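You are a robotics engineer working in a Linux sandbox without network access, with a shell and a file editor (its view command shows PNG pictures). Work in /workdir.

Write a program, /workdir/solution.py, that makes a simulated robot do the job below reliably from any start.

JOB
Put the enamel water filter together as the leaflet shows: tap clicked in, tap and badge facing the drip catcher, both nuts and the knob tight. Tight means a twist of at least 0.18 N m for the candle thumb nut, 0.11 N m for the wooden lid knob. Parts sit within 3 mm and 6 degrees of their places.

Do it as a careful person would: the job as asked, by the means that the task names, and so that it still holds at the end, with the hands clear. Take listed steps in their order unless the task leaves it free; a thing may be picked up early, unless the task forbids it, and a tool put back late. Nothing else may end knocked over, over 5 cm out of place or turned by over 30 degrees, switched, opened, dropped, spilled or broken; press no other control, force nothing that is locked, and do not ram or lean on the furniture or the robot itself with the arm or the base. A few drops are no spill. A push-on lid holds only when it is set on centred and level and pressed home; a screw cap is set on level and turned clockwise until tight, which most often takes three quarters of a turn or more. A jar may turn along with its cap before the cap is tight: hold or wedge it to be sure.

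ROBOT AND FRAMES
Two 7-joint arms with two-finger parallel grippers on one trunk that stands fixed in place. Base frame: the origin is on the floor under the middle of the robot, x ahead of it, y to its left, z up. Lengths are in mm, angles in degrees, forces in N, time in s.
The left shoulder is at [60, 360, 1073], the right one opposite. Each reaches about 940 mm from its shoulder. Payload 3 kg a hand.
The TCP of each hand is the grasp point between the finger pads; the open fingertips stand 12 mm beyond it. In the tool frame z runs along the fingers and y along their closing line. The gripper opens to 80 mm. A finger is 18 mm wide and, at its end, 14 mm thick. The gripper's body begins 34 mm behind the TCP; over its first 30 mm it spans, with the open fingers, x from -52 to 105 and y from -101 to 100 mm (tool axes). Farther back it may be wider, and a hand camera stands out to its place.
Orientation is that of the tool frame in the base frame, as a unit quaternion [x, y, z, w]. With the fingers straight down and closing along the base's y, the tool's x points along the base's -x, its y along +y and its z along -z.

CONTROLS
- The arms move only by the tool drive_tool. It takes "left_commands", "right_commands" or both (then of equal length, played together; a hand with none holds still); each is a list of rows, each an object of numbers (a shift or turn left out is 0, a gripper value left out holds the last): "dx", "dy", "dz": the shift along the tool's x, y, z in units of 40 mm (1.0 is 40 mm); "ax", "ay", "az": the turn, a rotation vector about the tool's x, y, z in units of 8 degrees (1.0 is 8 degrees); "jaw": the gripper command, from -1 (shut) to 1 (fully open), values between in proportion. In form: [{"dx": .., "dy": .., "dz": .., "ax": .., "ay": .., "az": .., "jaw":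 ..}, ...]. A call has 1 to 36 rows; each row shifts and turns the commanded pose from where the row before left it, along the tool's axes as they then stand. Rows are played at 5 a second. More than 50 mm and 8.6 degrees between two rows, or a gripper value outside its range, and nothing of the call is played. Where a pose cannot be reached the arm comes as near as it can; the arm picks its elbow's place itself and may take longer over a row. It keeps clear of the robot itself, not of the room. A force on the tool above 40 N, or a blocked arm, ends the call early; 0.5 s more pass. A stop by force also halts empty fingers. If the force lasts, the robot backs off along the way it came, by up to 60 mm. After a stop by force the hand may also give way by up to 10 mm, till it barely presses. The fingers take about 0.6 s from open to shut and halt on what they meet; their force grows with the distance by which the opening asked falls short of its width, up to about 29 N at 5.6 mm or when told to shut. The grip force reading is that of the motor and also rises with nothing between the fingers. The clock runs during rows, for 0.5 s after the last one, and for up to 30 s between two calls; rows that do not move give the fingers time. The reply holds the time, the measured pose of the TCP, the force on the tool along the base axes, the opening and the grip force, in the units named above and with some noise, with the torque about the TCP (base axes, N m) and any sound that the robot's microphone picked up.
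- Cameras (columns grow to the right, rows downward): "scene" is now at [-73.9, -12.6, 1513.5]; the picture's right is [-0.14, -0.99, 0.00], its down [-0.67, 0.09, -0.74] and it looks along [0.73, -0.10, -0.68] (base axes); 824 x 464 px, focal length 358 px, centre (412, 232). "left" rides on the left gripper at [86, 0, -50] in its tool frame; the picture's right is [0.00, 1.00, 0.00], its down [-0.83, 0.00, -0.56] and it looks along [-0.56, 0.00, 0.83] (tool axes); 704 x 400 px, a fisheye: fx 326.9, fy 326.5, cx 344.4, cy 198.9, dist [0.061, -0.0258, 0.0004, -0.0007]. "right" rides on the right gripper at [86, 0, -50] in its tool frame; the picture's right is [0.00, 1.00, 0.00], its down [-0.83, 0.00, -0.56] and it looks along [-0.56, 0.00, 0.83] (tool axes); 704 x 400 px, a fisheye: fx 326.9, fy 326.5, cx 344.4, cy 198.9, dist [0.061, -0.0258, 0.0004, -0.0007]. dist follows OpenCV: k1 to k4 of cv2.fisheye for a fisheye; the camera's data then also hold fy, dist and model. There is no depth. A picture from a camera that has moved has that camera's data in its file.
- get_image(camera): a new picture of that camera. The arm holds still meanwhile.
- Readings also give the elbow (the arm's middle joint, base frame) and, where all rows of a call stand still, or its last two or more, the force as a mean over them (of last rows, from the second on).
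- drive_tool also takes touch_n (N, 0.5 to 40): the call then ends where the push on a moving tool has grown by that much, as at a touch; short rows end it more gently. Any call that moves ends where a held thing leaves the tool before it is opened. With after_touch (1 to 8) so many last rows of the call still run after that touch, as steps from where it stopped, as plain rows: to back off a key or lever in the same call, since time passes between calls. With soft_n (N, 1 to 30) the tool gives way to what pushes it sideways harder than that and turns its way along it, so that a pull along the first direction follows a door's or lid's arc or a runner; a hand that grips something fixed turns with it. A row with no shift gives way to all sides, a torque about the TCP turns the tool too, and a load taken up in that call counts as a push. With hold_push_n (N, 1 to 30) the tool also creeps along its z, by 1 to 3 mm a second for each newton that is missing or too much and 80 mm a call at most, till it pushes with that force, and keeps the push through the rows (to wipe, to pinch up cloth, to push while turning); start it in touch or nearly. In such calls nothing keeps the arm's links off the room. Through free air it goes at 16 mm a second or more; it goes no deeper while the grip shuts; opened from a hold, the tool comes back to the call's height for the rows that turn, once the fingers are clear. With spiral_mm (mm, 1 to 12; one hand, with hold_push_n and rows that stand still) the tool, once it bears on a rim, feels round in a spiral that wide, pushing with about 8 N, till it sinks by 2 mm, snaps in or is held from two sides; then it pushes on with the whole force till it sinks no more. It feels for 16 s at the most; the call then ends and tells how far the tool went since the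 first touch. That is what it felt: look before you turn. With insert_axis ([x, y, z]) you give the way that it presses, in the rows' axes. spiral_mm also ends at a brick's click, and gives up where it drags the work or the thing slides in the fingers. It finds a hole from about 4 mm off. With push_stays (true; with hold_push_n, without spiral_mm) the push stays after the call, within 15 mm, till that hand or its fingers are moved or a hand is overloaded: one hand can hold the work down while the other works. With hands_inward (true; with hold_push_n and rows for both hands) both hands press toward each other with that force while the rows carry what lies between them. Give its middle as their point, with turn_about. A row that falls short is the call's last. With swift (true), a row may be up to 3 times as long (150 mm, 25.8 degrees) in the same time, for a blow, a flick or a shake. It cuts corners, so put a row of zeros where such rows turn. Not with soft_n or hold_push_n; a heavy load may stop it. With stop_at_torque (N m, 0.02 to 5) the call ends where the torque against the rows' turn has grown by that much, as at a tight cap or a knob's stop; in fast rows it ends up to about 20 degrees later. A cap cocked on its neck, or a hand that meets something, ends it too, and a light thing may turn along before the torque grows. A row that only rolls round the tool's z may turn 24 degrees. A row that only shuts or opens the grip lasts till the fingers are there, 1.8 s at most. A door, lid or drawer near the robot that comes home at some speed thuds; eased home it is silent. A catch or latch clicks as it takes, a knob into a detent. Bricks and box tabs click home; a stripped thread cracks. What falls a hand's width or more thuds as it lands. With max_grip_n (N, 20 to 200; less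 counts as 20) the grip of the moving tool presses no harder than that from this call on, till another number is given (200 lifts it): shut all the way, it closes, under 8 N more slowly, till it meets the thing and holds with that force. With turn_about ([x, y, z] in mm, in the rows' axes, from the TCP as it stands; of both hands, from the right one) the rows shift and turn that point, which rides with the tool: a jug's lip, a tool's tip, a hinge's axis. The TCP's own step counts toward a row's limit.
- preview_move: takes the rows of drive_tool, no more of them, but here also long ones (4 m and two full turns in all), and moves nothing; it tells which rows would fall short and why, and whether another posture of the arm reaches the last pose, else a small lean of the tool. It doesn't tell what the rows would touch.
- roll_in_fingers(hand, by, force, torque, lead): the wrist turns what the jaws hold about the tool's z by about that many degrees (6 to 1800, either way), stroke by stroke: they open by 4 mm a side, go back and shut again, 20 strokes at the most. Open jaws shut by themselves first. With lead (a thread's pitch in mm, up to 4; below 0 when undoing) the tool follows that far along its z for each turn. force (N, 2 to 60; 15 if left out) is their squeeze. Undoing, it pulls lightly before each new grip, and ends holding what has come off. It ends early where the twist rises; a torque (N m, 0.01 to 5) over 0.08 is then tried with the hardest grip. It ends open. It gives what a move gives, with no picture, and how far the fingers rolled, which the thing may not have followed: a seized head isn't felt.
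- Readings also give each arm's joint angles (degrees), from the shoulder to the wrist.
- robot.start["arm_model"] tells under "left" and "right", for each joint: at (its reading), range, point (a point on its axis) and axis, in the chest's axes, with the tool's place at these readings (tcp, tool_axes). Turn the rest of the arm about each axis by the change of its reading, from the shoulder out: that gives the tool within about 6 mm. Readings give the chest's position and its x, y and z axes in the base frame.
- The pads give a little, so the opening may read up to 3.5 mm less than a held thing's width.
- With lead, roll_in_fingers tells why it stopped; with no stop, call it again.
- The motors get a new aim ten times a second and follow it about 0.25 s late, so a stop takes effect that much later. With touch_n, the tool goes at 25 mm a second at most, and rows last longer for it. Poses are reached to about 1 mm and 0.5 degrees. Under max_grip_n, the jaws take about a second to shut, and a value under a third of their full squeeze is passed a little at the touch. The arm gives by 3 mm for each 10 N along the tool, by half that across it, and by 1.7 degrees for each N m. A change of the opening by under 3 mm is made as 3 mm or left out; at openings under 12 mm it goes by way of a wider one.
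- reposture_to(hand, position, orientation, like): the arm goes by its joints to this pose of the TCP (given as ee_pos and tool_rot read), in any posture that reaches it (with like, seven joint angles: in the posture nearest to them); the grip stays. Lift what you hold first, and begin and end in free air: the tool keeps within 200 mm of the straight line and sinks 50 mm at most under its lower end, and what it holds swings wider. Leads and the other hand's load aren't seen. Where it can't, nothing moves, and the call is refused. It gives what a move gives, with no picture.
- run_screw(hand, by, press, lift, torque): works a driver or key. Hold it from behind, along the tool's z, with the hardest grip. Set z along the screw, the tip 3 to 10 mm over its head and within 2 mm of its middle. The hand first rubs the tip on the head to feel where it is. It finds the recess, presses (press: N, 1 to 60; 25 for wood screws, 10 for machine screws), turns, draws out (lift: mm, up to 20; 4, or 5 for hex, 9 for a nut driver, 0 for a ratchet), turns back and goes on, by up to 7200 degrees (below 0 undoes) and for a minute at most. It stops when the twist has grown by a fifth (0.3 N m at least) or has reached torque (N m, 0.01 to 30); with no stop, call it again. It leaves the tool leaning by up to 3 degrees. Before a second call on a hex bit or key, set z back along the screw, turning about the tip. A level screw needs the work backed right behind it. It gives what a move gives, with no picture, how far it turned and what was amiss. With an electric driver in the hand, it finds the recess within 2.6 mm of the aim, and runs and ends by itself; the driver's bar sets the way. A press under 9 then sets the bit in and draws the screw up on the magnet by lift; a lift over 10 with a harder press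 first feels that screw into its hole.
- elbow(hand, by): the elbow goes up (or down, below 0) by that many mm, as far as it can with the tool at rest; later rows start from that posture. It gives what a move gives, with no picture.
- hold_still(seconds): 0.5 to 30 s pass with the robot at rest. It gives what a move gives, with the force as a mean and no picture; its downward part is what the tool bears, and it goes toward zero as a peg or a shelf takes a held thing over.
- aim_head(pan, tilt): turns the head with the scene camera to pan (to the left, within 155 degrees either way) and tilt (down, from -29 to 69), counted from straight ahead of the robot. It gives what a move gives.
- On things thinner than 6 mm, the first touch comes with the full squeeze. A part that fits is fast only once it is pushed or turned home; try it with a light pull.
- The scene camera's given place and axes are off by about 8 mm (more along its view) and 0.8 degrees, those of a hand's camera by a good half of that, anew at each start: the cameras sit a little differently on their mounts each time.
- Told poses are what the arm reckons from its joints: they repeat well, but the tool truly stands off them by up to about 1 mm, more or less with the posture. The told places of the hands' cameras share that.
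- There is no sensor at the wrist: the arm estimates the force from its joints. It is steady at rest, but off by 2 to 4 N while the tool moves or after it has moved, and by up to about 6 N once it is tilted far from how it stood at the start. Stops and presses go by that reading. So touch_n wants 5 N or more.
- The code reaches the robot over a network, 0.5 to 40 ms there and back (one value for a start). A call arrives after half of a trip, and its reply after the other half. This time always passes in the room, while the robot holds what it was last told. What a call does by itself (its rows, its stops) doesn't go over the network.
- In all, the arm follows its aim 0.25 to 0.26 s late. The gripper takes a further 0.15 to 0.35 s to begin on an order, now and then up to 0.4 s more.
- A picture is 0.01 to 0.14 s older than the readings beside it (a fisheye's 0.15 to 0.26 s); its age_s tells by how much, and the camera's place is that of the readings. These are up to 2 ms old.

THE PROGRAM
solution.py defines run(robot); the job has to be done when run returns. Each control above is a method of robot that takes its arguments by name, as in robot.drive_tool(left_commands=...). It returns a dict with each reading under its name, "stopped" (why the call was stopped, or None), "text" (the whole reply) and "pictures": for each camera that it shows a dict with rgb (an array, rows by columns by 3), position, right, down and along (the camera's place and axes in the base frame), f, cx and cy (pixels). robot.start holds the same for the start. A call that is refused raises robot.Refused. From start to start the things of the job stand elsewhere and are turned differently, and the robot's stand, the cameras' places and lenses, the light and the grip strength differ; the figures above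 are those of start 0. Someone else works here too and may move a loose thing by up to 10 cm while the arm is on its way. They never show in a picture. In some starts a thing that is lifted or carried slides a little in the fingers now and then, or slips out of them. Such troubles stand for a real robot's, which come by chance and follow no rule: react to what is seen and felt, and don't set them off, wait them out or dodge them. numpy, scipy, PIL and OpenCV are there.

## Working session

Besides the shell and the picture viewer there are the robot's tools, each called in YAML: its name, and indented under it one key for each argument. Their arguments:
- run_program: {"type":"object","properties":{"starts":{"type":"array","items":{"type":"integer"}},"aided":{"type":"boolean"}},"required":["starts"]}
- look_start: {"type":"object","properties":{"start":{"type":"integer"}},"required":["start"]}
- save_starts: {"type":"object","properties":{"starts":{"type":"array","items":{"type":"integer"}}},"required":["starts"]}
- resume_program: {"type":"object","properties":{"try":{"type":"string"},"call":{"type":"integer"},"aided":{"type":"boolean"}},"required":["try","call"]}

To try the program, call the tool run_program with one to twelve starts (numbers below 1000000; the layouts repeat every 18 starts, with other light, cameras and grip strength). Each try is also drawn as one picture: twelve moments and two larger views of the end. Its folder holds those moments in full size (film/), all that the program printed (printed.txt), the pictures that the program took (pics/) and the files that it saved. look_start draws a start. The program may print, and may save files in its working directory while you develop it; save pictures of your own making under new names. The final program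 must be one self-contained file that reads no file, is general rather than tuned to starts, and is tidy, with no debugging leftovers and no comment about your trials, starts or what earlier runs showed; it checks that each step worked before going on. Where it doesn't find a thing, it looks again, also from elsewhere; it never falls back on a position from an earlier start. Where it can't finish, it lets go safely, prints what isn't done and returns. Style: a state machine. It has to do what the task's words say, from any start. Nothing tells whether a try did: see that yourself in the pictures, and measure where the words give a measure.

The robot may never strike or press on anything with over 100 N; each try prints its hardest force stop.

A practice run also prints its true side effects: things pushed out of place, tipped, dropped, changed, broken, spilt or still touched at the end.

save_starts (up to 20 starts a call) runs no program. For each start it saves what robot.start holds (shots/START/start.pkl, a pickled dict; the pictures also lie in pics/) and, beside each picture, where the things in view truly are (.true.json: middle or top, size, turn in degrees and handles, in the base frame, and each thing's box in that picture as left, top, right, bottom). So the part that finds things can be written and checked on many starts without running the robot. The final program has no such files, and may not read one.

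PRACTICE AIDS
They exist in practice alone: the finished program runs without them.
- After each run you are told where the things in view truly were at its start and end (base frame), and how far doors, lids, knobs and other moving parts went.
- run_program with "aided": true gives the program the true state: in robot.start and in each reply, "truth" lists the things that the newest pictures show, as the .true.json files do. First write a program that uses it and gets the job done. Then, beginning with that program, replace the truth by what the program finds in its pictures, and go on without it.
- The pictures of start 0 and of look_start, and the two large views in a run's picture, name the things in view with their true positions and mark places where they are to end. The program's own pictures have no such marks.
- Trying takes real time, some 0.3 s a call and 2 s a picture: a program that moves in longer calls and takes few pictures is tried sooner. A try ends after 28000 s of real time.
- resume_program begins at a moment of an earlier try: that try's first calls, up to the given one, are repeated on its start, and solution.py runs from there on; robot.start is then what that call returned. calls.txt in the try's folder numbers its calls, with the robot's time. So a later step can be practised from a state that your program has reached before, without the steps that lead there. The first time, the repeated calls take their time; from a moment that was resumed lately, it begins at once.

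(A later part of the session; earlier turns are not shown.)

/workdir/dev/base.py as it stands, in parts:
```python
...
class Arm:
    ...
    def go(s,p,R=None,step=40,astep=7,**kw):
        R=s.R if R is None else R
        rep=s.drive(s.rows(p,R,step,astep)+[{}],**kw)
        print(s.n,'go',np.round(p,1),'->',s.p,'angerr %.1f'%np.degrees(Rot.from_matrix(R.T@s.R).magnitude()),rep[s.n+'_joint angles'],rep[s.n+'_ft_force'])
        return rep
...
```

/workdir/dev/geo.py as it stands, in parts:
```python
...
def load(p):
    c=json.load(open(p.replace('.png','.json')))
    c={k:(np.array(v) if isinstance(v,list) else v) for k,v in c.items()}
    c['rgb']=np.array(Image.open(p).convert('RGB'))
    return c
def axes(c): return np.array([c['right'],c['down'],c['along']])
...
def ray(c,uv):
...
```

View /workdir/pics/s.png

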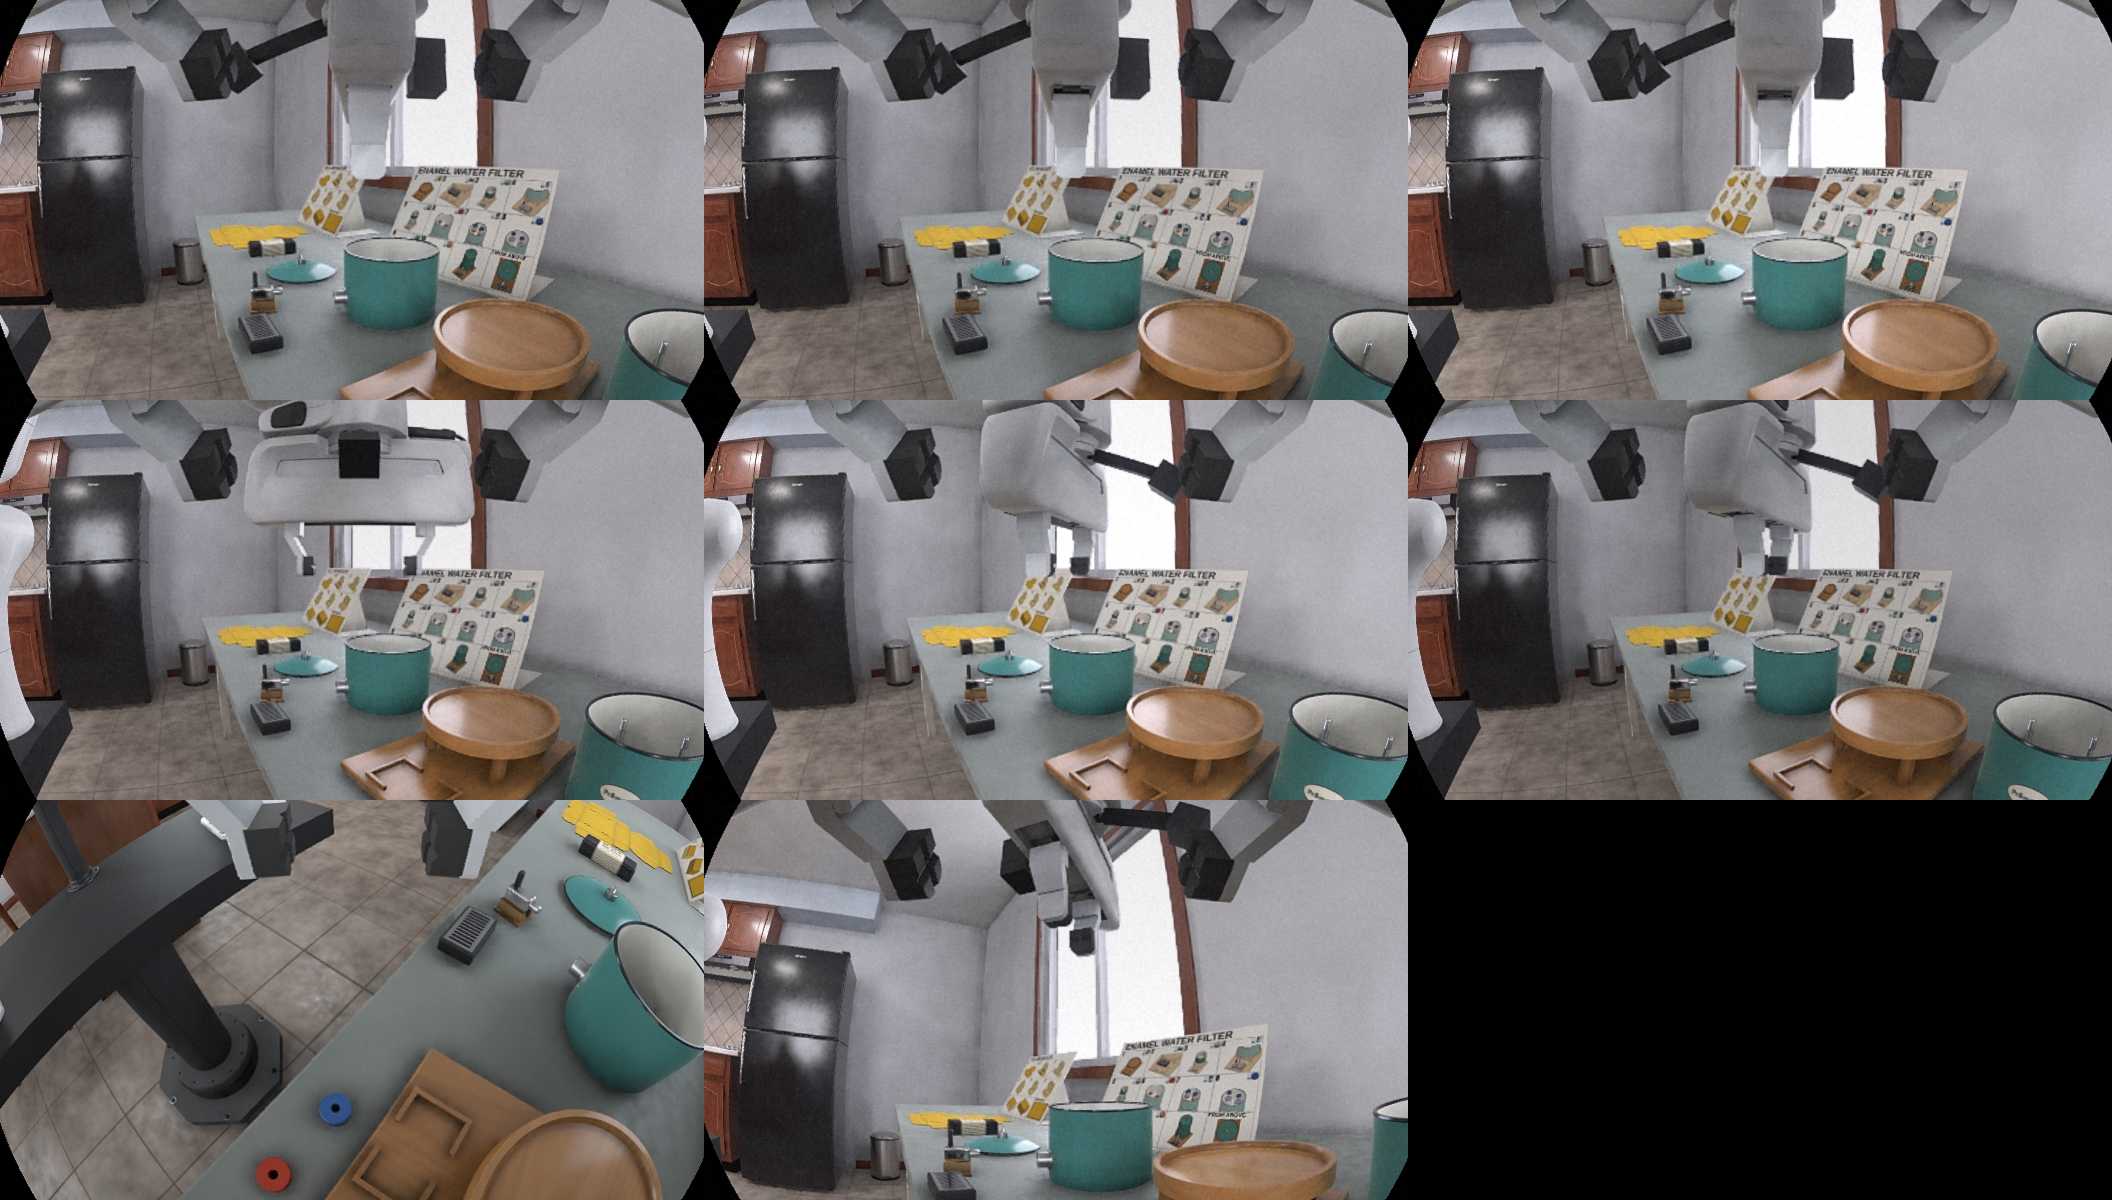

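```bash
cd /workdir; cat > dev/zoom.py <<'E'
import sys
from PIL import Image, ImageDraw
# usage: zoom.py out scale file x0 y0 x1 y1 [file x0 y0 x1 y1 ...]   (coordinates in the picture turned by 180 deg)
out=sys.argv[1]; sc=int(sys.argv[2]); a=sys.argv[3:]
ims=[]
for i in range(0,len(a),5):
    im=Image.open(a[i]).convert('RGB').rotate(180); b=tuple(map(int,a[i+1:i+5]))
    c=im.crop(b).resize(((b[2]-b[0])*sc,(b[3]-b[1])*sc),Image.BICUBIC); d=ImageDraw.Draw(c)
    for x in range((b[0]+9)//10*10,b[2],10):
        X=(x-b[0]+.5)*sc; d.line([X,0,X,6],fill='yellow')
        if x%20==0: d.text((X-8,7),str(x),fill='yellow')
    for y in range((b[1]+9)//10*10,b[3],10):
        Y=(y-b[1]+.5)*sc; d.line([0,Y,6,Y],fill='yellow')
        if y%20==0: d.text((8,Y-5),str(y),fill='yellow')
    ims.append(c)
W=2000;x=y=h=0;pos=[]
for c in ims:
    if x+c.width>W and x: x=0;y+=h+4;h=0
    pos.append((x,y));x+=c.width+4;h=max(h,c.height)
S=Image.new('RGB',(max(p[0]+c.width for p,c in zip(pos,ims)),y+h))
for p,c in zip(pos,ims):S.paste(c,p)
S.save(out)
E
P=runs/004_start1/pics; python3 dev/zoom.py pics/z.png 4 $P/033_left.png 240 50 470 330 $P/057_left.png 215 75 500 375 $P/061_left.png 290 120 420 250 $P/052_left.png 300 140 420 280 $P/033_left.png 140 0 260 100 $P/033_left.png 460 0 580 100
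```

```text
(no output)
```

View /workdir/pics/z.png

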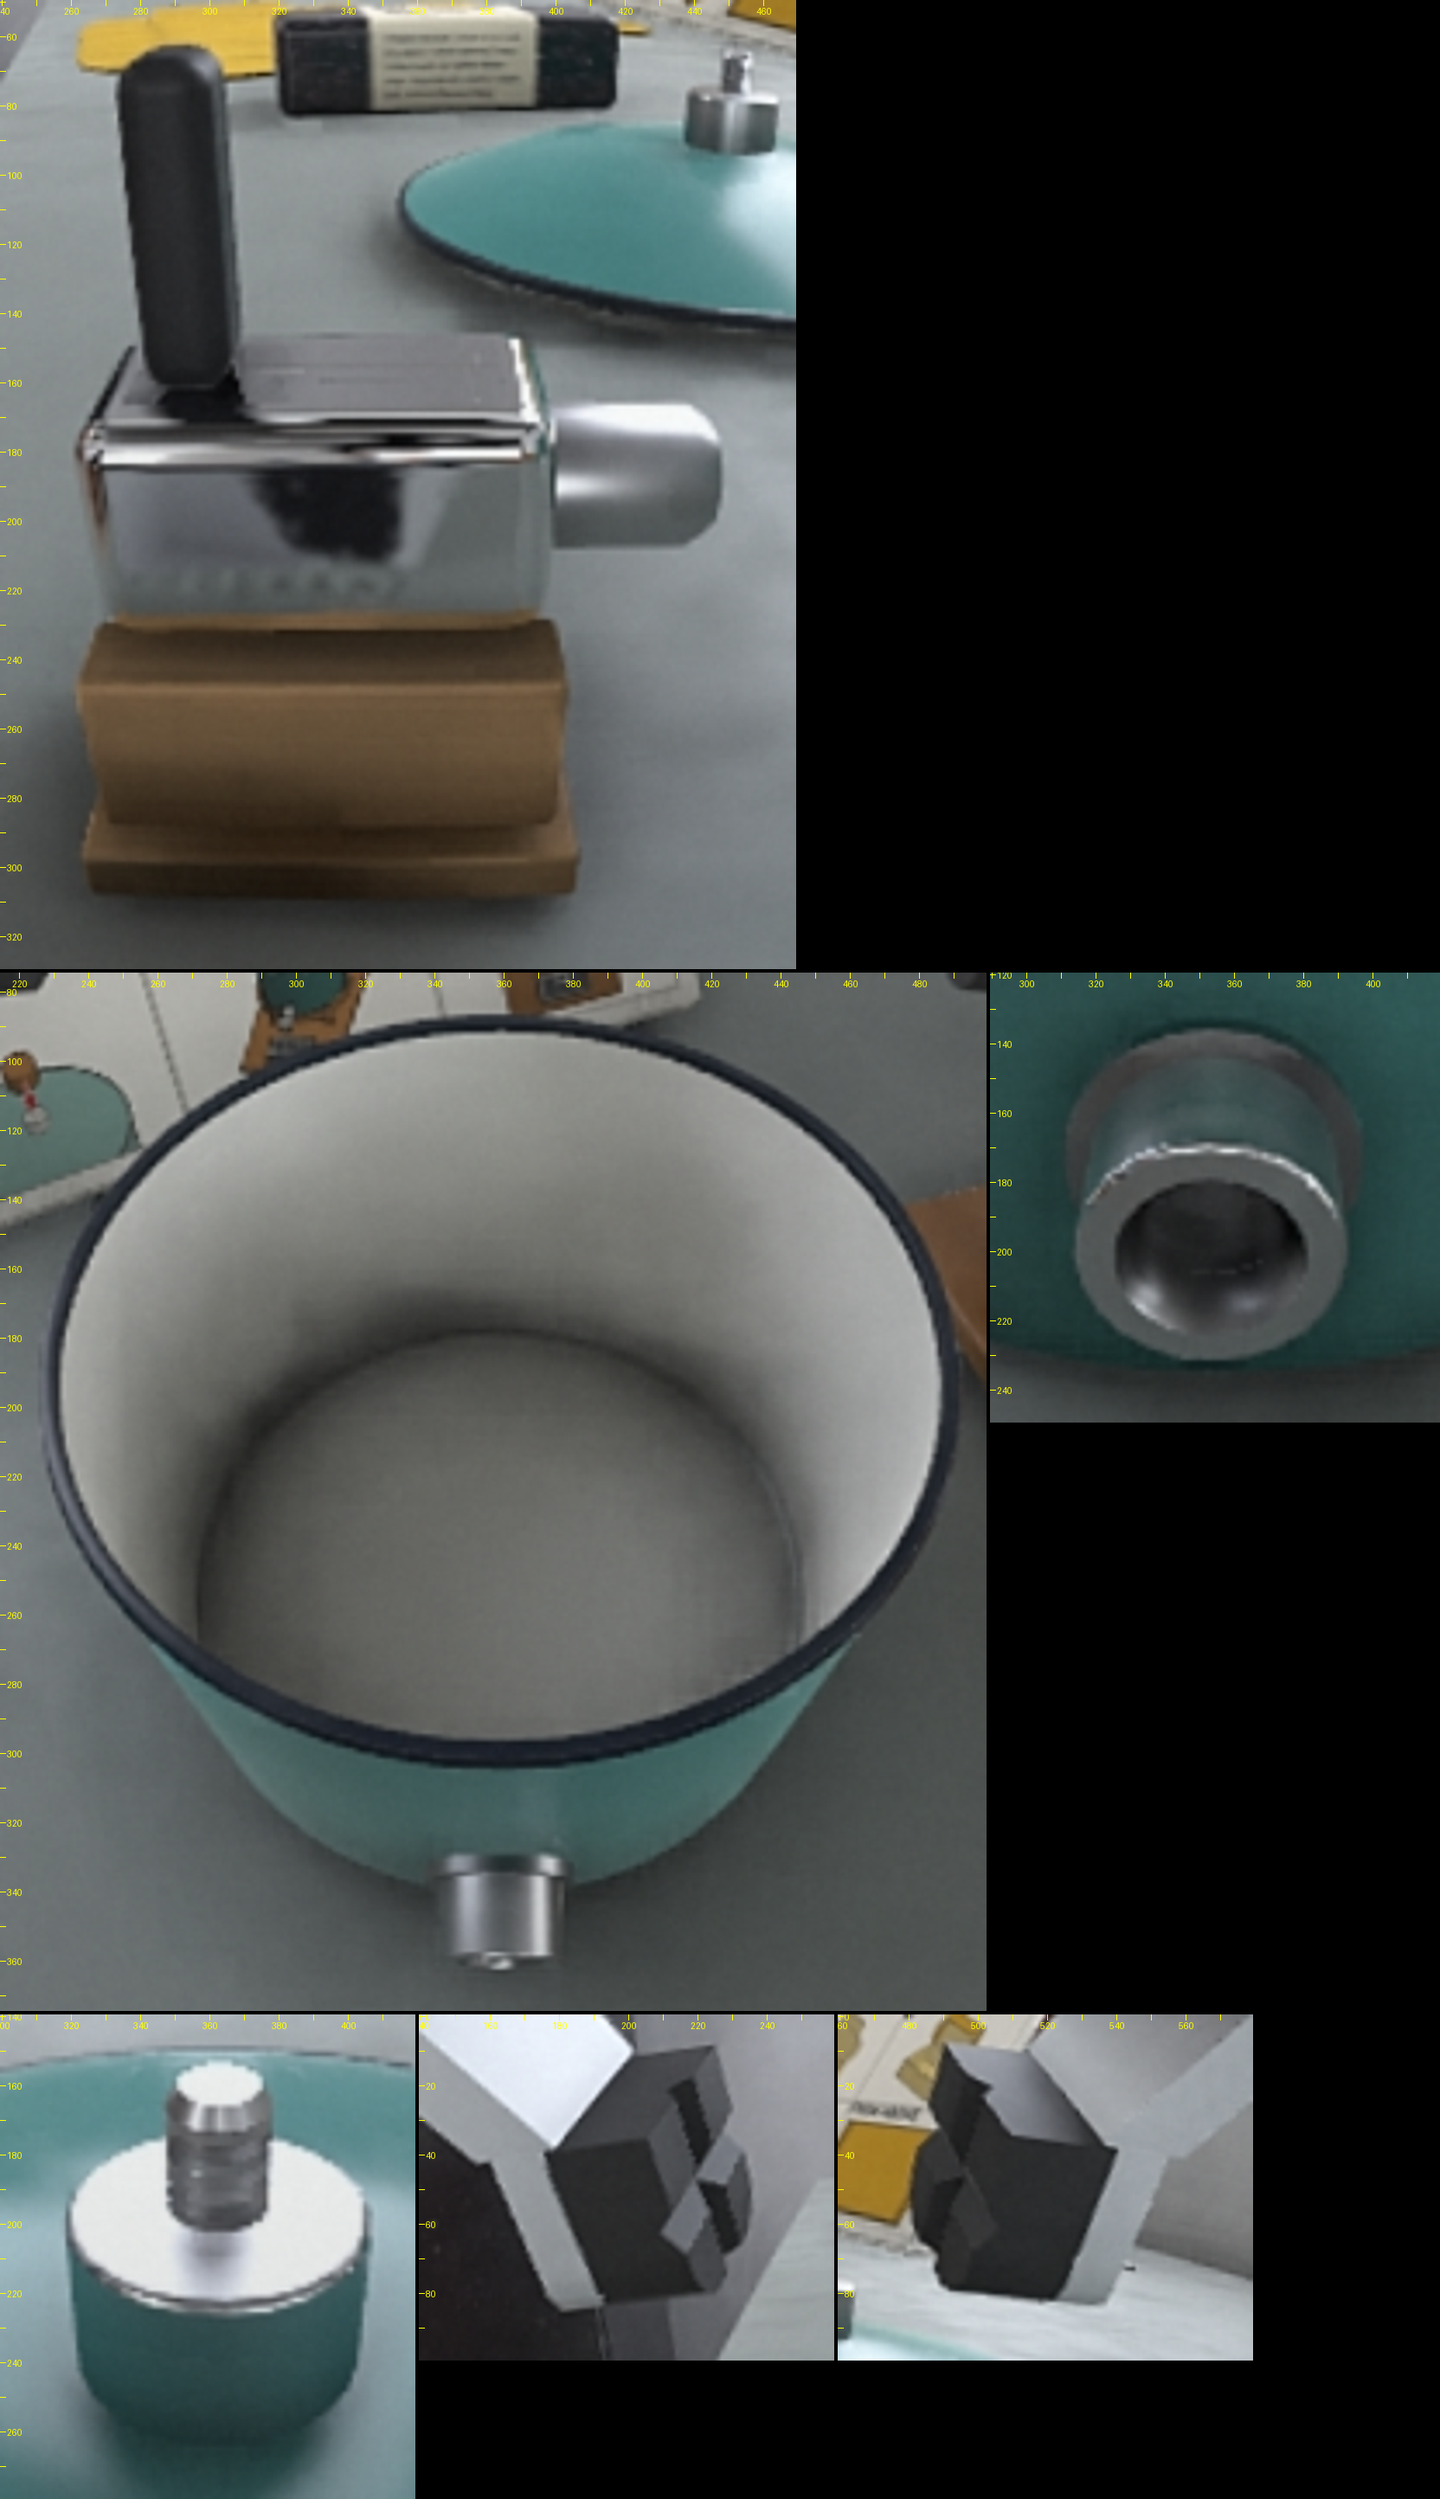

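```bash
cd /workdir/dev; cat > ba.py <<'E'
import glob,sys,pickle
from geo import *
from scipy.optimize import least_squares
from scipy.spatial.transform import Rotation as Rot
def fix(c,m):
    c=dict(c); A=axes(c)
    u,_,vt=np.linalg.svd(A); A=u@vt
    c['position']=c['position']+m[3:6]@A
    A=Rot.from_rotvec(np.radians(m[:3])).as_matrix()@A
    c['right'],c['down'],c['along']=A
    if len(m)>6:
        c['f']=c['f']+m[6]; c['fy']=c['fy']+m[6]; c['cx']=c['cx']+m[7]; c['cy']=c['cy']+m[8]; c['dist']=c['dist']+[m[9]/100,0,0,0]
    return c
if __name__=='__main__':
  for hand in ('left','right'):
    fs=sorted(glob.glob(f'../runs/00[347]_start1/pics/*_{hand}.png'))
    fs=[f for f in fs if '000_' not in f or '004' in f]
    V=[load(f) for f in fs]
    sift=cv2.SIFT_create(1500,contrastThreshold=0.02)
    K=[]
    for v in V:
        g=cv2.cvtColor(v['rgb'],cv2.COLOR_RGB2GRAY); m=np.full(g.shape,255,np.uint8); m[290:]=0
        k,d=sift.detectAndCompute(g,m); K.append((np.array([p.pt for p in k])-0.25,d))
    pairs=[]
    bf=cv2.BFMatcher()
    for i in range(len(V)):
        for j in range(i+1,len(V)):
            b=V[j]['position']-V[i]['position']
            if np.linalg.norm(b)<30: continue
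            mm=[a for a,c in bf.knnMatch(K[i][1],K[j][1],2) if a.distance<0.7*c.distance]
            if len(mm)<5: continue
            ui=K[i][0][[a.queryIdx for a in mm]];uj=K[j][0][[a.trainIdx for a in mm]]
            ri,rj=ray(V[i],ui),ray(V[j],uj)
            n=np.cross(b,ri);n/=np.linalg.norm(n,axis=1)[:,None]
            ok=np.abs((n*rj).sum(1))<0.04
            if ok.sum()>=5: pairs.append((i,j,ui[ok][:60],uj[ok][:60]))
    print(hand,len(V),len(pairs),sum(len(p[2]) for p in pairs))
    def res(m):
        W=[fix(v,m) for v in V];o=[]
        for i,j,ui,uj in pairs:
            b=W[j]['position']-W[i]['position'];b/=np.linalg.norm(b)
            ri,rj=ray(W[i],ui),ray(W[j],uj)
            ni,nj=np.cross(b,ri),np.cross(b,rj)
            o.append((ni*rj).sum(1)/np.sqrt((ni**2).sum(1)+(nj**2).sum(1))*327)
        return np.concatenate(o)
    for n in (6,10):
        s=least_squares(res,np.zeros(n),loss='cauchy',f_scale=0.5)
        print(s.x.round(2),np.median(np.abs(s.fun)),np.median(np.abs(res(np.zeros(n)))))
E
time python3 ba.py
```

```text
left 29 78 2691
[ 0.02 -0.17  0.04 -0.62 -5.53  2.35] 0.6762692802463305 0.7144860674809463
[ 0.03  0.1   0.09 -0.97 -5.4   4.18 -1.41 -2.04 -0.18 -0.45] 0.6476557043029314 0.7144860674809463
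right 17 39 1103
[ 0.17 -0.01  0.   -4.47 -2.48 -0.44] 0.2426421364103079 0.2541032876450337
[ 0.68 -0.55 -0.1  -5.83 -0.52 -3.53  1.73  2.3   2.84 -0.21] 0.2314179064417031 0.2541032876450337
real	0m14.119s
user	0m22.501s
sys	0m0.440s
```

```bash
mkdir -p /workdir/src; cd /workdir/src; cat > a_geom.py <<'E'
"""Puts the enamel water filter together, in the order of its leaflet."""
import itertools

import cv2
import numpy as np
from scipy import ndimage
from scipy.optimize import least_squares
from scipy.spatial.transform import Rotation

X, Y, Z = np.eye(3)


# ---------------------------------------------------------------- geometry

def unit(v):
    v = np.asarray(v, float)
    return v / np.maximum(np.linalg.norm(v, axis=-1, keepdims=True), 1e-12)


def dot(a, b):
    return np.sum(a * b, axis=-1)


def turn(axis, degrees=1.0):
    return Rotation.from_rotvec(np.asarray(axis, float) * degrees, degrees=True).as_matrix()


def wrap(degrees):
    return (degrees + 180.0) % 360.0 - 180.0


def heading(degrees):
    a = np.radians(degrees)
    return np.stack([np.cos(a), np.sin(a), np.zeros_like(a)], axis=-1)


def azimuth(v):
    return np.degrees(np.arctan2(v[1], v[0]))


def flat(v):
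    """Length of v's horizontal part."""
    return float(np.hypot(v[0], v[1]))


def at_height(p, z):
    return np.array([p[0], p[1], z], float)


class Pose:
    """A rigid frame: place p and rotation R."""

    def __init__(self, p, R=None):
        self.p = np.array(p, float)
        self.R = np.eye(3) if R is None else np.array(R, float)

    @classmethod
    def level(cls, p, yaw=0.0):
        return cls(p, turn(Z, yaw))

    def __matmul__(self, other):
        return Pose(self(other.p), self.R @ other.R)

    def __call__(self, points):
        return np.asarray(points, float) @ self.R.T + self.p

    def inverse(self):
        return Pose(-self.R.T @ self.p, self.R.T)

    def shifted(self, shift):
        return Pose(self.p + shift, self.R)

    def nudged(self, step):
        """Shifted by step[:3] and turned by step[3:] about its origin, in the outer axes."""
        return Pose(self.p + step[:3], turn(step[3:]) @ self.R)

    def angle_to(self, other):
        return np.degrees(Rotation.from_matrix(self.R.T @ other.R).magnitude())

    @property
    def yaw(self):
        return azimuth(self.R[:, 0])

    @property
    def tilt(self):
        return np.degrees(np.arccos(np.clip(self.R[2, 2], -1, 1)))

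E
cat > b_view.py <<'E'

# ---------------------------------------------------------------- pictures

CAMERA_ON_TOOL = np.array([86.0, 0.0, -50.0])
DARK, LIGHT, RED, BLUE, TEAL, WOOD, PALE, ANY = range(8)
CHANNELS = np.array([[-.33, -.33, -.33], [.33, .33, .33], [1, -.5, -.5], [-.7, -.3, 1],
                     [-1, .6, .4], [1, 0, -1], [1, 0, 0], [0, 0, 0]], np.float32)


class Lens:
    """What has been learnt about one hand camera: its mount and its colour cast."""

    def __init__(self):
        self.mount = np.zeros(6)
        self.gains = np.ones(3, np.float32)


class View:
    """One picture of a hand camera, with the tool's pose and opening at that moment."""

    def __init__(self, picture, lens, tool, opening):
        self.raw = np.asarray(picture["rgb"])
        self.lens, self.tool, self.opening = lens, tool, opening
        u, _, vt = np.linalg.svd(np.array([picture[k] for k in ("right", "down", "along")], float))
        self.told = Pose(picture["position"], (u @ vt).T)
        self.focal = np.array([picture["f"], picture.get("fy", picture["f"])], float)
        self.centre = np.array([picture["cx"], picture["cy"]], float)
        self.dist = np.array(picture["dist"], float)
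        self.size = np.array(self.raw.shape[1::-1])

    @property
    def rgb(self):
        return self.raw.astype(np.float32) * self.lens.gains

    @property
    def pose(self):
        return self.told @ Pose(self.lens.mount[:3], turn(self.lens.mount[3:]))

    def _stretch(self, angle):
        k, a = self.dist, angle * angle
        return 1 + a * (k[0] + a * (k[1] + a * (k[2] + a * k[3])))

    def project(self, points):
        q = self.pose.inverse()(points)
        r = np.maximum(np.hypot(q[..., 0], q[..., 1]), 1e-9)
        angle = np.minimum(np.arctan2(r, q[..., 2]), 1.5)
        return self.centre + self.focal * q[..., :2] * (angle * self._stretch(angle) / r)[..., None]

    def rays(self, pixels):
        xy = (np.asarray(pixels, float) - self.centre) / self.focal
        r = angle = np.linalg.norm(xy, axis=-1)
        for _ in range(8):
            angle = r / self._stretch(angle)
        local = np.concatenate([unit(xy) * np.sin(angle)[..., None], np.cos(angle)[..., None]], -1)
        return local @ self.pose.R.T

    def on_plane(self, pixels, z):
        rays, eye = self.rays(pixels), self.pose.p
        return eye + rays * ((z - eye[2]) / np.minimum(rays[..., 2], -1e-3))[..., None]

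    def sample(self, image, pixels):
        grid = np.asarray(pixels, np.float32)
        rows = grid.reshape(-1, grid.shape[-2], 2)
        out = cv2.remap(image, rows, None, cv2.INTER_LINEAR, borderMode=cv2.BORDER_REPLICATE)
        return out.reshape(grid.shape[:-1] + image.shape[2:])

    def sees(self, points, screens=()):
        """Which points are in the picture, behind no finger and no upright cylinder of screens."""
        points = np.asarray(points, float)
        pixels, eye = self.project(points), self.pose.p
        seen = np.all((pixels > 3) & (pixels < self.size - 4), -1)
        seen &= np.linalg.norm((pixels - self.centre) / self.focal, axis=-1) < 1.08
        to_tool = self.tool.inverse()
        start, span = to_tool(eye), (points - eye) @ self.tool.R
        span = np.where(np.abs(span) < 1e-9, 1e-9, span)
        half = self.opening / 2
        for side in (1, -1):
            for low, high in (([-10.5, half - 1.5, -9], [10.5, half + 17, 13.5]),
                              ([-13, half + 3, -36], [13, half + 30, -5])):
                ends = (np.array([low, high]) * [1, side, 1] - start) / span[..., None, :]
                enter, leave = ends.min(-2).max(-1), ends.max(-2).min(-1)
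                seen &= ~((enter < leave) & (enter < 1) & (leave > 0))
        span = points - eye
        for foot, radius, height in screens:
            off = eye - foot
            a, b = dot(span[..., :2], span[..., :2]) + 1e-9, span[..., :2] @ off[:2]
            root = b * b - a * (off[:2] @ off[:2] - radius ** 2)
            near, far = ((-b + s * np.sqrt(np.maximum(root, 0))) / a for s in (-1, 1))
            slope = np.where(np.abs(span[..., 2]) < 1e-9, 1e-9, span[..., 2])
            low, high = -off[2] / slope, (height - off[2]) / slope
            enter = np.maximum(near, np.minimum(low, high))
            leave = np.minimum(far, np.maximum(low, high))
            seen &= ~((root > 0) & (enter < leave) & (enter < 0.99) & (leave > 0))
        return seen


# ---------------------------------------------------------------- edge models

class Shape:
    """The edges of a part in its own frame.

    An outline lies between two faces and counts where just one of them shows. A mark
    lies on one face. The named colour channel is higher inside the edge than outside.
    """

    def __init__(self):
        self.rows = np.zeros((0, 15))

    def _add(self, points, tangents, first, second, fillet, channel, outline):
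        vectors = np.broadcast_arrays(points, unit(tangents), first, second)
        numbers = np.tile([fillet, channel, outline], (len(points), 1))
        self.rows = np.vstack([self.rows, np.hstack(vectors + (numbers,))])
        return self

    @staticmethod
    def _circle(radius, z, count):
        out = heading(np.arange(count) * 360.0 / count)
        return out * radius + Z * z, np.cross(Z, out), out

    def rim(self, radius, z, up, channel, fillet=0.0, count=48):
        """Outline of a cylinder's upper (up=1) or lower (up=-1) end."""
        points, tangents, out = self._circle(radius - fillet, z - up * fillet, count)
        return self._add(points, tangents, up * Z, out, fillet, channel, True)

    def ring(self, radius, z, outward, channel, fillet=0.0, count=48):
        """A circle seen from above; its outside is outward (1) or inward (-1)."""
        points, tangents, out = self._circle(radius, z, count)
        return self._add(points, tangents, Z, outward * out, fillet, channel, False)

    def band(self, radius, z, outward, channel, count=48):
        """A circle on a cylinder's wall; its outside is above (1) or below (-1)."""
        points, tangents, out = self._circle(radius, z, count)
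        return self._add(points, tangents, out, outward * Z, 0.0, channel, False)

    @staticmethod
    def _line(a, b, step):
        a, b = np.array(a, float), np.array(b, float)
        count = max(2, round(np.linalg.norm(b - a) / step))
        return a + np.outer((np.arange(count) + 0.5) / count, b - a), b - a

    def rod(self, a, b, radius, channel, step=3.0):
        """Both flanks of a round bar."""
        points, tangent = self._line(a, b, step)
        for side in (1, -1):
            self._add(points, side * tangent, 0 * Z, 0 * Z, radius, channel, False)
        return self

    def mark(self, a, b, face, outward, channel, step=3.0):
        return self._add(*self._line(a, b, step), face, outward, 0.0, channel, False)

    def box(self, low, high, channel, fillet=0.0, step=4.0, skip=()):
        """Outline of a box, without the edges of the faces in skip, given as (axis, side)."""
        ends = np.array([np.add(low, fillet), np.subtract(high, fillet)])
        for along, sides in itertools.product(range(3), itertools.product((0, 1), repeat=2)):
            faces = list(zip([k for k in range(3) if k != along], sides))
            if any(face in skip for face in faces):
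                continue
            a, b = ends.copy()
            for axis, side in faces:
                a[axis] = b[axis] = ends[side, axis]
            normals = [np.eye(3)[axis] * (2 * side - 1) for axis, side in faces]
            self._add(*self._line(a, b, step), *normals, fillet, channel, True)
        return self

    def join(self, other, pose=Pose([0, 0, 0])):
        rows = other.rows.copy()
        rows[:, :12] = (rows[:, :12].reshape(-1, 3) @ pose.R.T).reshape(-1, 12)
        rows[:, :3] += pose.p
        self.rows = np.vstack([self.rows, rows])
        return self

    def contour(self, eye):
        """Points, outward normals and channels of the edges as seen from eye (own frame)."""
        points, tangents, first, second = (self.rows[:, k:k + 3] for k in (0, 3, 6, 9))
        fillet, channel, outline = self.rows[:, 12], self.rows[:, 13], self.rows[:, 14] > 0
        sight = unit(eye - points)
        a, b = dot(first, sight), dot(second, sight)
        shown = np.where(outline, a * b < 0, (a > 0.12) | ~first.any(1))
        normals = unit(np.cross(tangents, sight))
        hint = np.where(outline[:, None], first + second, second)
        normals *= np.where(dot(normals, hint) < 0, -1, 1)[:, None]
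        across = np.cross(tangents, normals)
        lean = fillet / np.maximum(np.abs(dot(across, eye - points)), fillet + 1e-6)
        across *= np.sign(dot(across, sight))[:, None]
        touch = normals * np.sqrt(1 - lean ** 2)[:, None] + across * lean[:, None]
        points = points + touch * fillet[:, None]
        return points[shown], normals[shown], channel[shown].astype(int)


class Match:
    """The edges of a shape found in one view, each within reach pixels of its model point."""

    def __init__(self, shape, pose, view, reach, screens=()):
        points, normals, channel = shape.contour(pose.inverse()(view.pose.p))
        seen = view.sees(pose(points), screens)
        points, normals, channel = points[seen], normals[seen], channel[seen]
        self.view, self.expected = view, len(points)
        self.points, self.pixels, self.normals = np.zeros((0, 3)), np.zeros((0, 2)), np.zeros((0, 2))
        if not self.expected:
            return
        pixels = view.project(pose(points))
        along = np.cross(normals @ pose.R.T, unit(pose(points) - view.pose.p))
        tangent = unit(view.project(pose(points) + 0.1 * along) - pixels)
        outward = tangent[:, ::-1] * [1, -1]
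        outward *= np.sign(dot(outward, view.project(pose(points + 0.1 * normals)) - pixels))[:, None]
        steps = np.arange(-reach - 2.0, reach + 2.1, 0.5)
        line = pixels[:, None] + steps[None, :, None] * outward[:, None]
        rgb = view.rgb
        colours = np.mean([view.sample(rgb, line + s * tangent[:, None]) for s in (-1, 0, 1)], 0)
        fall = -2 * ndimage.gaussian_filter1d(colours, 1.4, axis=1, order=1, mode="nearest")
        strength = np.where((channel == ANY)[:, None], np.linalg.norm(fall, axis=2) / 1.7,
                            dot(fall, CHANNELS[channel][:, None]))
        score = strength * np.exp(-0.5 * (steps / (reach + 1.0)) ** 2)
        peaks = (strength >= np.roll(strength, 1, 1)) & (strength >= np.roll(strength, -1, 1))
        score[~peaks | (np.abs(steps) > reach)] = 0
        best, each = np.clip(score.argmax(1), 1, len(steps) - 2), np.arange(len(points))
        before, peak, after = (strength[each, best + k] for k in (-1, 0, 1))
        offset = steps[best] + 0.25 * (before - after) / np.minimum(before - 2 * peak + after, -1e-6)
        found = (score.max(1) > 0) & (peak > 1.5 + 0.012 * colours.mean((1, 2)))
        self.points, self.normals = points[found], outward[found]
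        self.pixels = (pixels + offset[:, None] * outward)[found]

    def errors(self, pose):
        return dot(self.view.project(pose(self.points)) - self.pixels, self.normals)


class Fit:
    """A fitted pose; support is the share of the expected edge points that lie on an edge."""

    def __init__(self, pose, matches):
        self.pose = pose
        self.expected = sum(m.expected for m in matches)
        self.hits = sum(int(np.sum(np.abs(m.errors(pose)) < 1.0)) for m in matches)
        self.support = self.hits / max(self.expected, 1)


SLIDE = (1, 1, 0, 0, 0, 0)
SLIDE_TURN = (1, 1, 0, 0, 0, 1)


def fit(shape, pose, views, free=SLIDE, reaches=(10, 5, 2.5, 2), screens=(), spread=None):
    """Moves pose until the shape's edges lie on those of the views.

    free names the shifts and turns allowed; spread, if given, how far each is likely to go.
    """
    free, start = np.flatnonzero(free), pose
    step, matches = np.zeros(6), []
    weight = 0.01 * np.ones(len(free)) if spread is None else 1 / np.array(spread, float)[free]
    for reach in reaches:
        matches = [Match(shape, start.nudged(step), view, reach, screens) for view in views]
        if sum(len(m.points) for m in matches) < 6:
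            break

        def errors(values):
            step[free] = values
            moved = start.nudged(step)
            misses = np.concatenate([m.errors(moved) for m in matches])
            return np.concatenate([softened(misses, max(0.5, reach / 5)), values * weight])

        step[free] = least_squares(errors, step[free], method="lm", max_nfev=60).x
    return Fit(start.nudged(step), matches)


def softened(errors, scale):
    """Errors whose squares grow only slowly beyond scale."""
    return np.sign(errors) * scale * np.sqrt(np.log1p((errors / scale) ** 2))

E
cd ../dev; cat > lib.py <<'E'
import glob,json,os,sys,pickle
for f in sorted(glob.glob('/workdir/src/[a-d]_*.py')): exec(compile(open(f).read(),f,'exec'))
from PIL import Image
CAMR=np.array([[0,1,0],[-0.8274,0,-0.5616],[-0.5616,0,0.8274]]).T
def loadview(p,lens,opening=80):
    c=json.load(open(p.replace('.png','.json'))); c['rgb']=np.array(Image.open(p).convert('RGB'))
    v=View(c,lens,None,opening); R=v.told.R@CAMR.T
    v.tool=Pose(v.told.p-R@CAMERA_ON_TOOL,R); v.name=p
    return v
def draw(v,items,sc=3,crop=True,pad=25,screens=()):
    im=cv2.resize(v.raw,None,fx=sc,fy=sc,interpolation=cv2.INTER_CUBIC); allp=[]
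    for shape,pose in items:
        pts,_,_=shape.contour(pose.inverse()(v.pose.p)); pts=pose(pts); pts=pts[v.sees(pts,screens)]
        if not len(pts): continue
        px=v.project(pts); allp.append(px)
        for p in px: cv2.circle(im,tuple(np.round(((p+.5)*sc-.5)*16).astype(int)),18,(255,255,0),-1,cv2.LINE_AA,4)
    if crop and allp:
        a=np.vstack(allp); lo=np.maximum(a.min(0)-pad,0).astype(int)*sc; hi=(a.max(0)+pad).astype(int)*sc
        im=im[lo[1]:hi[1],lo[0]:hi[0]]
    return im[::-1,::-1]
def sheet(ims,out='/workdir/pics/o.png',W=2000):
    x=y=h=0;pos=[]
    for c in ims:
        if x+c.shape[1]>W and x: x=0;y+=h+4;h=0
        pos.append((x,y));x+=c.shape[1]+4;h=max(h,c.shape[0])
    S=np.zeros((y+h,max(p[0]+c.shape[1] for p,c in zip(pos,ims)),3),np.uint8)
    for p,c in zip(pos,ims):S[p[1]:p[1]+c.shape[0],p[0]:p[0]+c.shape[1]]=c
    Image.fromarray(S).save(out)
np.set_printoptions(suppress=True,precision=2,linewidth=170)
E
```

```text
(no output)
```

```bash
cd /workdir/dev; cat > meas.py <<'E'
from lib import *
def allpts(shape,eye):
    rows=shape.rows; points,tangents,first,second=(rows[:,k:k+3] for k in (0,3,6,9))
    fillet,outline=rows[:,12],rows[:,14]>0
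    sight=unit(eye-points); normals=unit(np.cross(tangents,sight))
    hint=np.where(outline[:,None],first+second,second)
    normals*=np.where(dot(normals,hint)<0,-1,1)[:,None]
    across=np.cross(tangents,normals)
    lean=fillet/np.maximum(np.abs(dot(across,eye-points)),fillet+1e-6)
    across*=np.sign(dot(across,sight))[:,None]
    return points+(normals*np.sqrt(1-lean**2)[:,None]+across*lean[:,None])*fillet[:,None]
def joint(P,free,objs,views,lenses,reaches,intr=False,prior={}):
    """P dict of params; objs: name-> f(P)->(shape,pose); lenses: list to be calibrated"""
    base=[(v.focal.copy(),v.centre.copy(),v.dist.copy()) for v in views]
    I=np.zeros((len(lenses),4)); P0=dict(P)
    def setx(x):
        for k,n in enumerate(free): P[n]=x[k]
        o=len(free)
        for l in lenses: l.mount=x[o:o+6].copy(); o+=6
        if intr:
            I[:]=x[o:].reshape(-1,4)
            for v,b in zip(views,base):
                if v.lens in lenses:
                    i=I[lenses.index(v.lens)]; v.focal=b[0]+i[0]; v.centre=b[1]+i[1:3]; v.dist=b[2]+[i[3]/100,0,0,0]
    x=np.concatenate([[P[n] for n in free]]+[l.mount for l in lenses]+([I.ravel()] if intr else []))
    for reach in reaches:
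        M={}
        for n,f in objs.items():
            s,p=f(P); M[n]=[]
            for v in views:
                if np.linalg.norm(v.pose.p-p.p)>520: continue
                m=Match(s,p,v,reach)
                if len(m.points)<8 or (reach<4 and (np.abs(m.errors(p))<1.5).sum()<0.4*m.expected): continue
                a=allpts(s,p.inverse()(v.pose.p)); m.idx=np.linalg.norm(a[None]-m.points[:,None],axis=2).argmin(1); M[n].append(m)
        def res(x,split=False):
            setx(x); o={}
            for n,f in objs.items():
                s,p=f(P); o[n]=[dot(m.view.project(p(allpts(s,p.inverse()(m.view.pose.p))[m.idx]))-m.pixels,m.normals) for m in M[n]]
            if split: return o
            e=np.concatenate([e for n in o for e in o[n]])
            return np.concatenate([softened(e,max(.5,reach/5)),[(P[n]-P0[n])*prior.get(n,0.05) for n in free]])
        s=least_squares(res,x,method='lm',max_nfev=len(x)*8); x=s.x
        o=res(x,True)
    for n in o: print('  %-8s'%n,' '.join('%s:%d/%.2f'%(os.path.basename(m.view.name)[:3],len(e),np.median(np.abs(e))) for m,e in zip(M[n],o[n])))
    print({n:round(float(P[n]),2) for n in free}); print([l.mount for l in lenses], I if intr else '')
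    return M
def puck(R,H,ch,f,hole=None):
    s=Shape().rim(R,H,1,ch,f).rim(R,0,-1,ch,f)
    if hole: s.ring(hole,H,-1,ch,count=16)
    return s
E
cat > m1.py <<'E'
from meas import *
LL,LR=Lens(),Lens()
VL=[loadview(f,LL) for f in sorted(glob.glob('../runs/004_start1/pics/*left.png'))]
VR=[loadview(f,LR) for f in sorted(glob.glob('../runs/004_start1/pics/*right.png'))]
LL.mount[:3]=[-.6,-5,2]; LR.mount[:3]=[-4.4,-2.5,0]
P=dict(sR=16,sH=10,sf=1,sh=5,nR=15,nH=14,nf=1,nh=4.5,cR=22.5,cH=72,cf=1,ch=5,cz=66,pR=83,pZ=117.5,pr=2.5,lR=85,lZ=9,lr=2,kR=16,kH=22,kf=2)
pos=dict(s0=(583,-61),s1=(674,-234),n0=(585,23),n1=(635,-373),c0=(738,-372),c1=(627,-134),t=(818,308),h=(833,-172),l=(745,581),k=(866,-330))
for n,(x,y) in pos.items(): P[n+'x']=x;P[n+'y']=y
def at(n): return Pose([P[n+'x'],P[n+'y'],730])
O={}
for n in('s0','s1'):O[n]=lambda P,n=n:(puck(P['sR'],P['sH'],RED,P['sf'],P['sh']),at(n))
for n in('n0','n1'):O[n]=lambda P,n=n:(puck(P['nR'],P['nH'],BLUE,P['nf'],P['nh']),at(n))
for n in('c0','c1'):O[n]=lambda P,n=n:(Shape().rim(P['cR'],P['cH'],1,BLUE,P['cf']).rim(P['cR'],P['cz'],-1,BLUE,P['cf']).rim(P['cR'],0,-1,BLUE,P['cf']).ring(P['ch'],P['cH'],-1,BLUE,count=16),at(n))
for n in('t','h'):O[n]=lambda P,n=n:(Shape().ring(P['pR'],P['pZ'],1,DARK,P['pr'],90).ring(P['pR'],P['pZ'],-1,DARK,P['pr'],90),at(n))
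O['l']=lambda P:(Shape().ring(P['lR'],P['lZ'],1,DARK,P['lr'],90),at('l'))
O['k']=lambda P:(puck(P['kR'],P['kH'],WOOD,P['kf']),at('k'))
xy=[n+a for n in pos for a in 'xy']
joint(P,[],O,VL+VR,[LL,LR],[12,8,5])
joint(P,xy,O,VL+VR,[LL,LR],[5,3])
dims=[k for k in P if k not in xy]
joint(P,xy+dims,O,VL+VR,[LL,LR],[3,2])
pickle.dump((P,LL.mount,LR.mount),open('m1.pkl','wb'))
sheet([draw(v,[f(P) for f in O.values()],sc=1,crop=False) for v in VL[8:]+VR],W=2130)
joint(P,xy+dims,O,VL+VR,[LL,LR],[2],intr=True)
E
time python3 m1.py
```

```text
  s0       000:64/0.45 071:49/0.69 075:64/0.43 000:64/0.43 097:45/1.08 102:64/1.58 106:64/1.16 111:64/1.13 116:64/0.76 121:64/2.30
  s1       071:64/0.38 075:50/0.98 000:64/0.70 097:46/2.08 102:64/0.65 106:64/0.35 121:39/1.25
  n0       000:64/0.32 057:23/0.51 075:18/1.53 000:64/0.43 097:24/1.19 102:64/0.49 106:47/0.70 111:64/0.90 116:64/2.09 121:62/3.00
  n1       000:64/0.54 102:50/0.25 106:30/0.20
  c0       075:23/0.81 000:85/0.36 087:84/0.22 097:39/2.57 102:77/0.63 106:71/0.37 121:23/0.40
  c1       071:86/0.28 075:43/0.62 000:83/0.27 097:87/1.60 102:83/1.70 106:69/0.61 111:22/1.66 116:9/0.59 121:66/0.62
  t        042:36/1.07 057:180/1.64 066:98/1.11 071:92/1.64
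  h        071:106/0.75 000:152/0.83 087:180/1.47 092:149/1.59 097:110/1.09
  l        004:67/0.51 009:76/1.12 014:49/0.94 019:36/1.89 023:34/2.02 028:34/1.79 033:90/0.79 038:46/0.42 042:85/0.48 047:79/0.88 052:64/0.59 057:42/0.64 061:23/0.51 066:43/0.80
  k        087:48/0.22 092:42/1.26 097:48/2.13 106:24/0.79 111:11/0.95 125:48/0.51
{}
[array([-0.41, -2.66,  6.3 ,  0.45,  0.25,  0.06]), array([-0.29,  0.35,  0.88,  0.29,  0.01, -0.21])] 
  s0       000:64/0.42 071:49/0.62 075:64/0.25 000:64/0.47 097:45/1.16 102:64/0.62 106:64/0.99 111:64/1.54 116:64/0.77
  s1       071:64/0.38 075:50/0.64 000:64/0.79 097:44/2.09 102:64/0.38 106:64/0.53
  n0       000:64/0.50 057:25/0.74 075:17/0.35 000:64/0.47 102:64/0.56 106:46/0.60 111:64/0.66 116:64/0.89
  n1       000:64/0.45 102:50/0.40 106:28/0.27
  c0       075:23/0.60 000:85/0.35 087:84/0.23 102:77/0.60 106:71/0.53 121:23/0.43
  c1       071:86/0.21 075:43/0.26 000:83/0.66 097:87/2.01 102:83/0.57 106:69/0.48 111:22/1.21 116:9/0.92 121:64/1.33
  t        042:37/1.06 057:180/1.52 066:87/0.77 071:86/1.35
  h        071:106/0.83 000:151/0.65 087:180/1.76 092:128/1.26 097:91/0.53
  l        004:66/0.34 009:78/0.59 014:49/0.77 019:36/0.16 023:37/0.17 028:36/0.21 033:88/0.62 038:46/0.70 042:83/1.10 047:79/0.83 052:63/0.50 057:41/1.02 061:24/0.66 066:41/0.52
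  k        087:48/0.21 092:41/1.34 106:24/0.87 125:48/0.43
{'s0x': 582.27, 's0y': -60.36, 's1x': 673.16, 's1y': -233.29, 'n0x': 585.18, 'n0y': 23.61, 'n1x': 634.64, 'n1y': -372.65, 'c0x': 737.6, 'c0y': -371.25, 'c1x': 626.07, 'c1y': -132.92, 'tx': 817.03, 'ty': 307.84, 'hx': 833.51, 'hy': -172.0, 'lx': 743.93, 'ly': 580.8, 'kx': 865.91, 'ky': -329.16}
[array([ 0.01, -3.36,  5.8 ,  0.39,  0.25,  0.06]), array([ 0.66,  0.2 ,  0.78,  0.31, -0.04, -0.19])] 
  s0       000:64/0.33 071:49/0.46 075:64/0.20 000:64/0.30 097:42/1.07 102:64/0.73 106:63/1.08 111:64/0.43
  s1       071:64/0.15 075:48/0.45 000:60/0.42 102:64/0.26 106:64/0.30
  n0       000:64/0.26 057:23/0.27 075:17/0.76 000:64/0.22 102:64/0.66 106:45/0.56 111:64/0.19 116:64/0.85
  n1       000:63/0.45 102:50/0.32 106:28/0.32
  c0       075:23/0.36 000:85/0.33 087:84/0.23 102:77/0.23 106:71/0.27 121:23/0.61
  c1       071:86/0.15 075:43/0.19 000:83/0.39 102:83/0.21 106:67/0.72 111:22/0.36
  t        042:32/0.35 057:179/0.18 066:88/0.34 071:88/0.68
  h        071:103/0.27 000:146/0.17 087:179/0.26 092:125/1.24 097:77/1.53
  l        004:66/0.33 009:78/0.57 014:51/0.61 019:36/0.16 023:36/0.18 028:37/0.23 033:74/0.55 038:45/0.67 042:73/0.57 047:75/0.70 052:63/0.81 057:42/0.53 061:24/0.69 066:40/0.70
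  k        087:48/0.17 092:40/1.45 106:23/0.58 125:48/0.11
{'s0x': 582.06, 's0y': -60.6, 's1x': 673.37, 's1y': -234.08, 'n0x': 584.84, 'n0y': 22.96, 'n1x': 634.36, 'n1y': -373.28, 'c0x': 737.59, 'c0y': -372.38, 'c1x': 626.0, 'c1y': -133.46, 'tx': 817.48, 'ty': 308.05, 'hx': 833.38, 'hy': -172.28, 'lx': 744.39, 'ly': 581.09, 'kx': 865.34, 'ky': -329.71, 'sR': 15.81, 'sH': 9.79, 'sf': 0.87, 'sh': 4.42, 'nR': 14.98, 'nH': 14.63, 'nf': 1.97, 'nh': 4.17, 'cR': 22.99, 'cH': 71.91, 'cf': 1.31, 'ch': 4.77, 'cz': 66.18, 'pR': 83.95, 'pZ': 118.15, 'pr': 1.93, 'lR': 85.76, 'lZ': 8.94, 'lr': 1.68, 'kR': 15.73, 'kH': 23.04, 'kf': 1.61}
[array([ 0.02, -3.53,  5.61,  0.32,  0.21,  0.06]), array([ 0.  ,  0.12, -0.01,  0.3 , -0.01, -0.21])] 
  s0       000:64/0.28 071:49/0.26 075:64/0.18 000:64/0.23 097:42/0.91 102:64/0.63 106:62/0.53 111:64/0.48
  s1       071:64/0.15 075:48/0.27 000:62/0.41 102:64/0.20 106:64/0.39
  n0       000:64/0.25 057:23/0.23 075:16/0.52 000:64/0.26 102:64/0.29 106:45/0.53 111:64/0.19 116:64/0.70
  n1       000:63/0.29 102:50/0.24 106:28/0.24
  c0       075:23/0.27 000:85/0.29 087:84/0.22 102:78/0.21 106:71/0.16 121:23/0.85
  c1       071:86/0.09 075:43/0.12 000:83/0.36 102:83/0.22 106:67/0.44 111:22/0.75
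  t        042:32/0.33 057:178/0.18 066:87/0.47 071:88/0.65
  h        071:102/0.25 000:146/0.15 087:179/0.28 092:124/1.29
  l        004:66/0.29 009:78/0.89 014:50/0.42 019:36/0.15 023:36/0.20 028:37/0.26 033:74/0.70 038:45/0.51 042:73/0.49 047:77/0.67 052:63/0.76 057:42/0.86 061:24/0.65 066:39/0.26
  k        087:48/0.11 092:40/1.60 106:24/0.78 125:48/0.11
{'s0x': 581.83, 's0y': -60.35, 's1x': 672.98, 's1y': -233.77, 'n0x': 584.63, 'n0y': 23.06, 'n1x': 634.19, 'n1y': -373.02, 'c0x': 737.37, 'c0y': -371.88, 'c1x': 625.66, 'c1y': -133.35, 'tx': 817.18, 'ty': 307.69, 'hx': 832.95, 'hy': -172.05, 'lx': 744.48, 'ly': 580.68, 'kx': 865.05, 'ky': -329.58, 'sR': 15.85, 'sH': 9.83, 'sf': 1.03, 'sh': 4.44, 'nR': 14.88, 'nH': 14.58, 'nf': 1.7, 'nh': 4.14, 'cR': 22.96, 'cH': 71.82, 'cf': 1.34, 'ch': 4.74, 'cz': 66.11, 'pR': 83.78, 'pZ': 118.11, 'pr': 1.9, 'lR': 85.57, 'lZ': 8.71, 'lr': 1.83, 'kR': 15.7, 'kH': 22.9, 'kf': 1.55}
[array([-0.42, -3.76,  5.34,  0.28, -0.48,  0.1 ]), array([-0.02, -0.1 ,  0.42,  0.6 , -0.75, -0.21])] [[ 1.07 -4.09  0.03 -0.21]
 [-0.37 -4.52 -1.54  0.04]]
real	1m47.804s
user	1m46.413s
sys	0m0.917s
```

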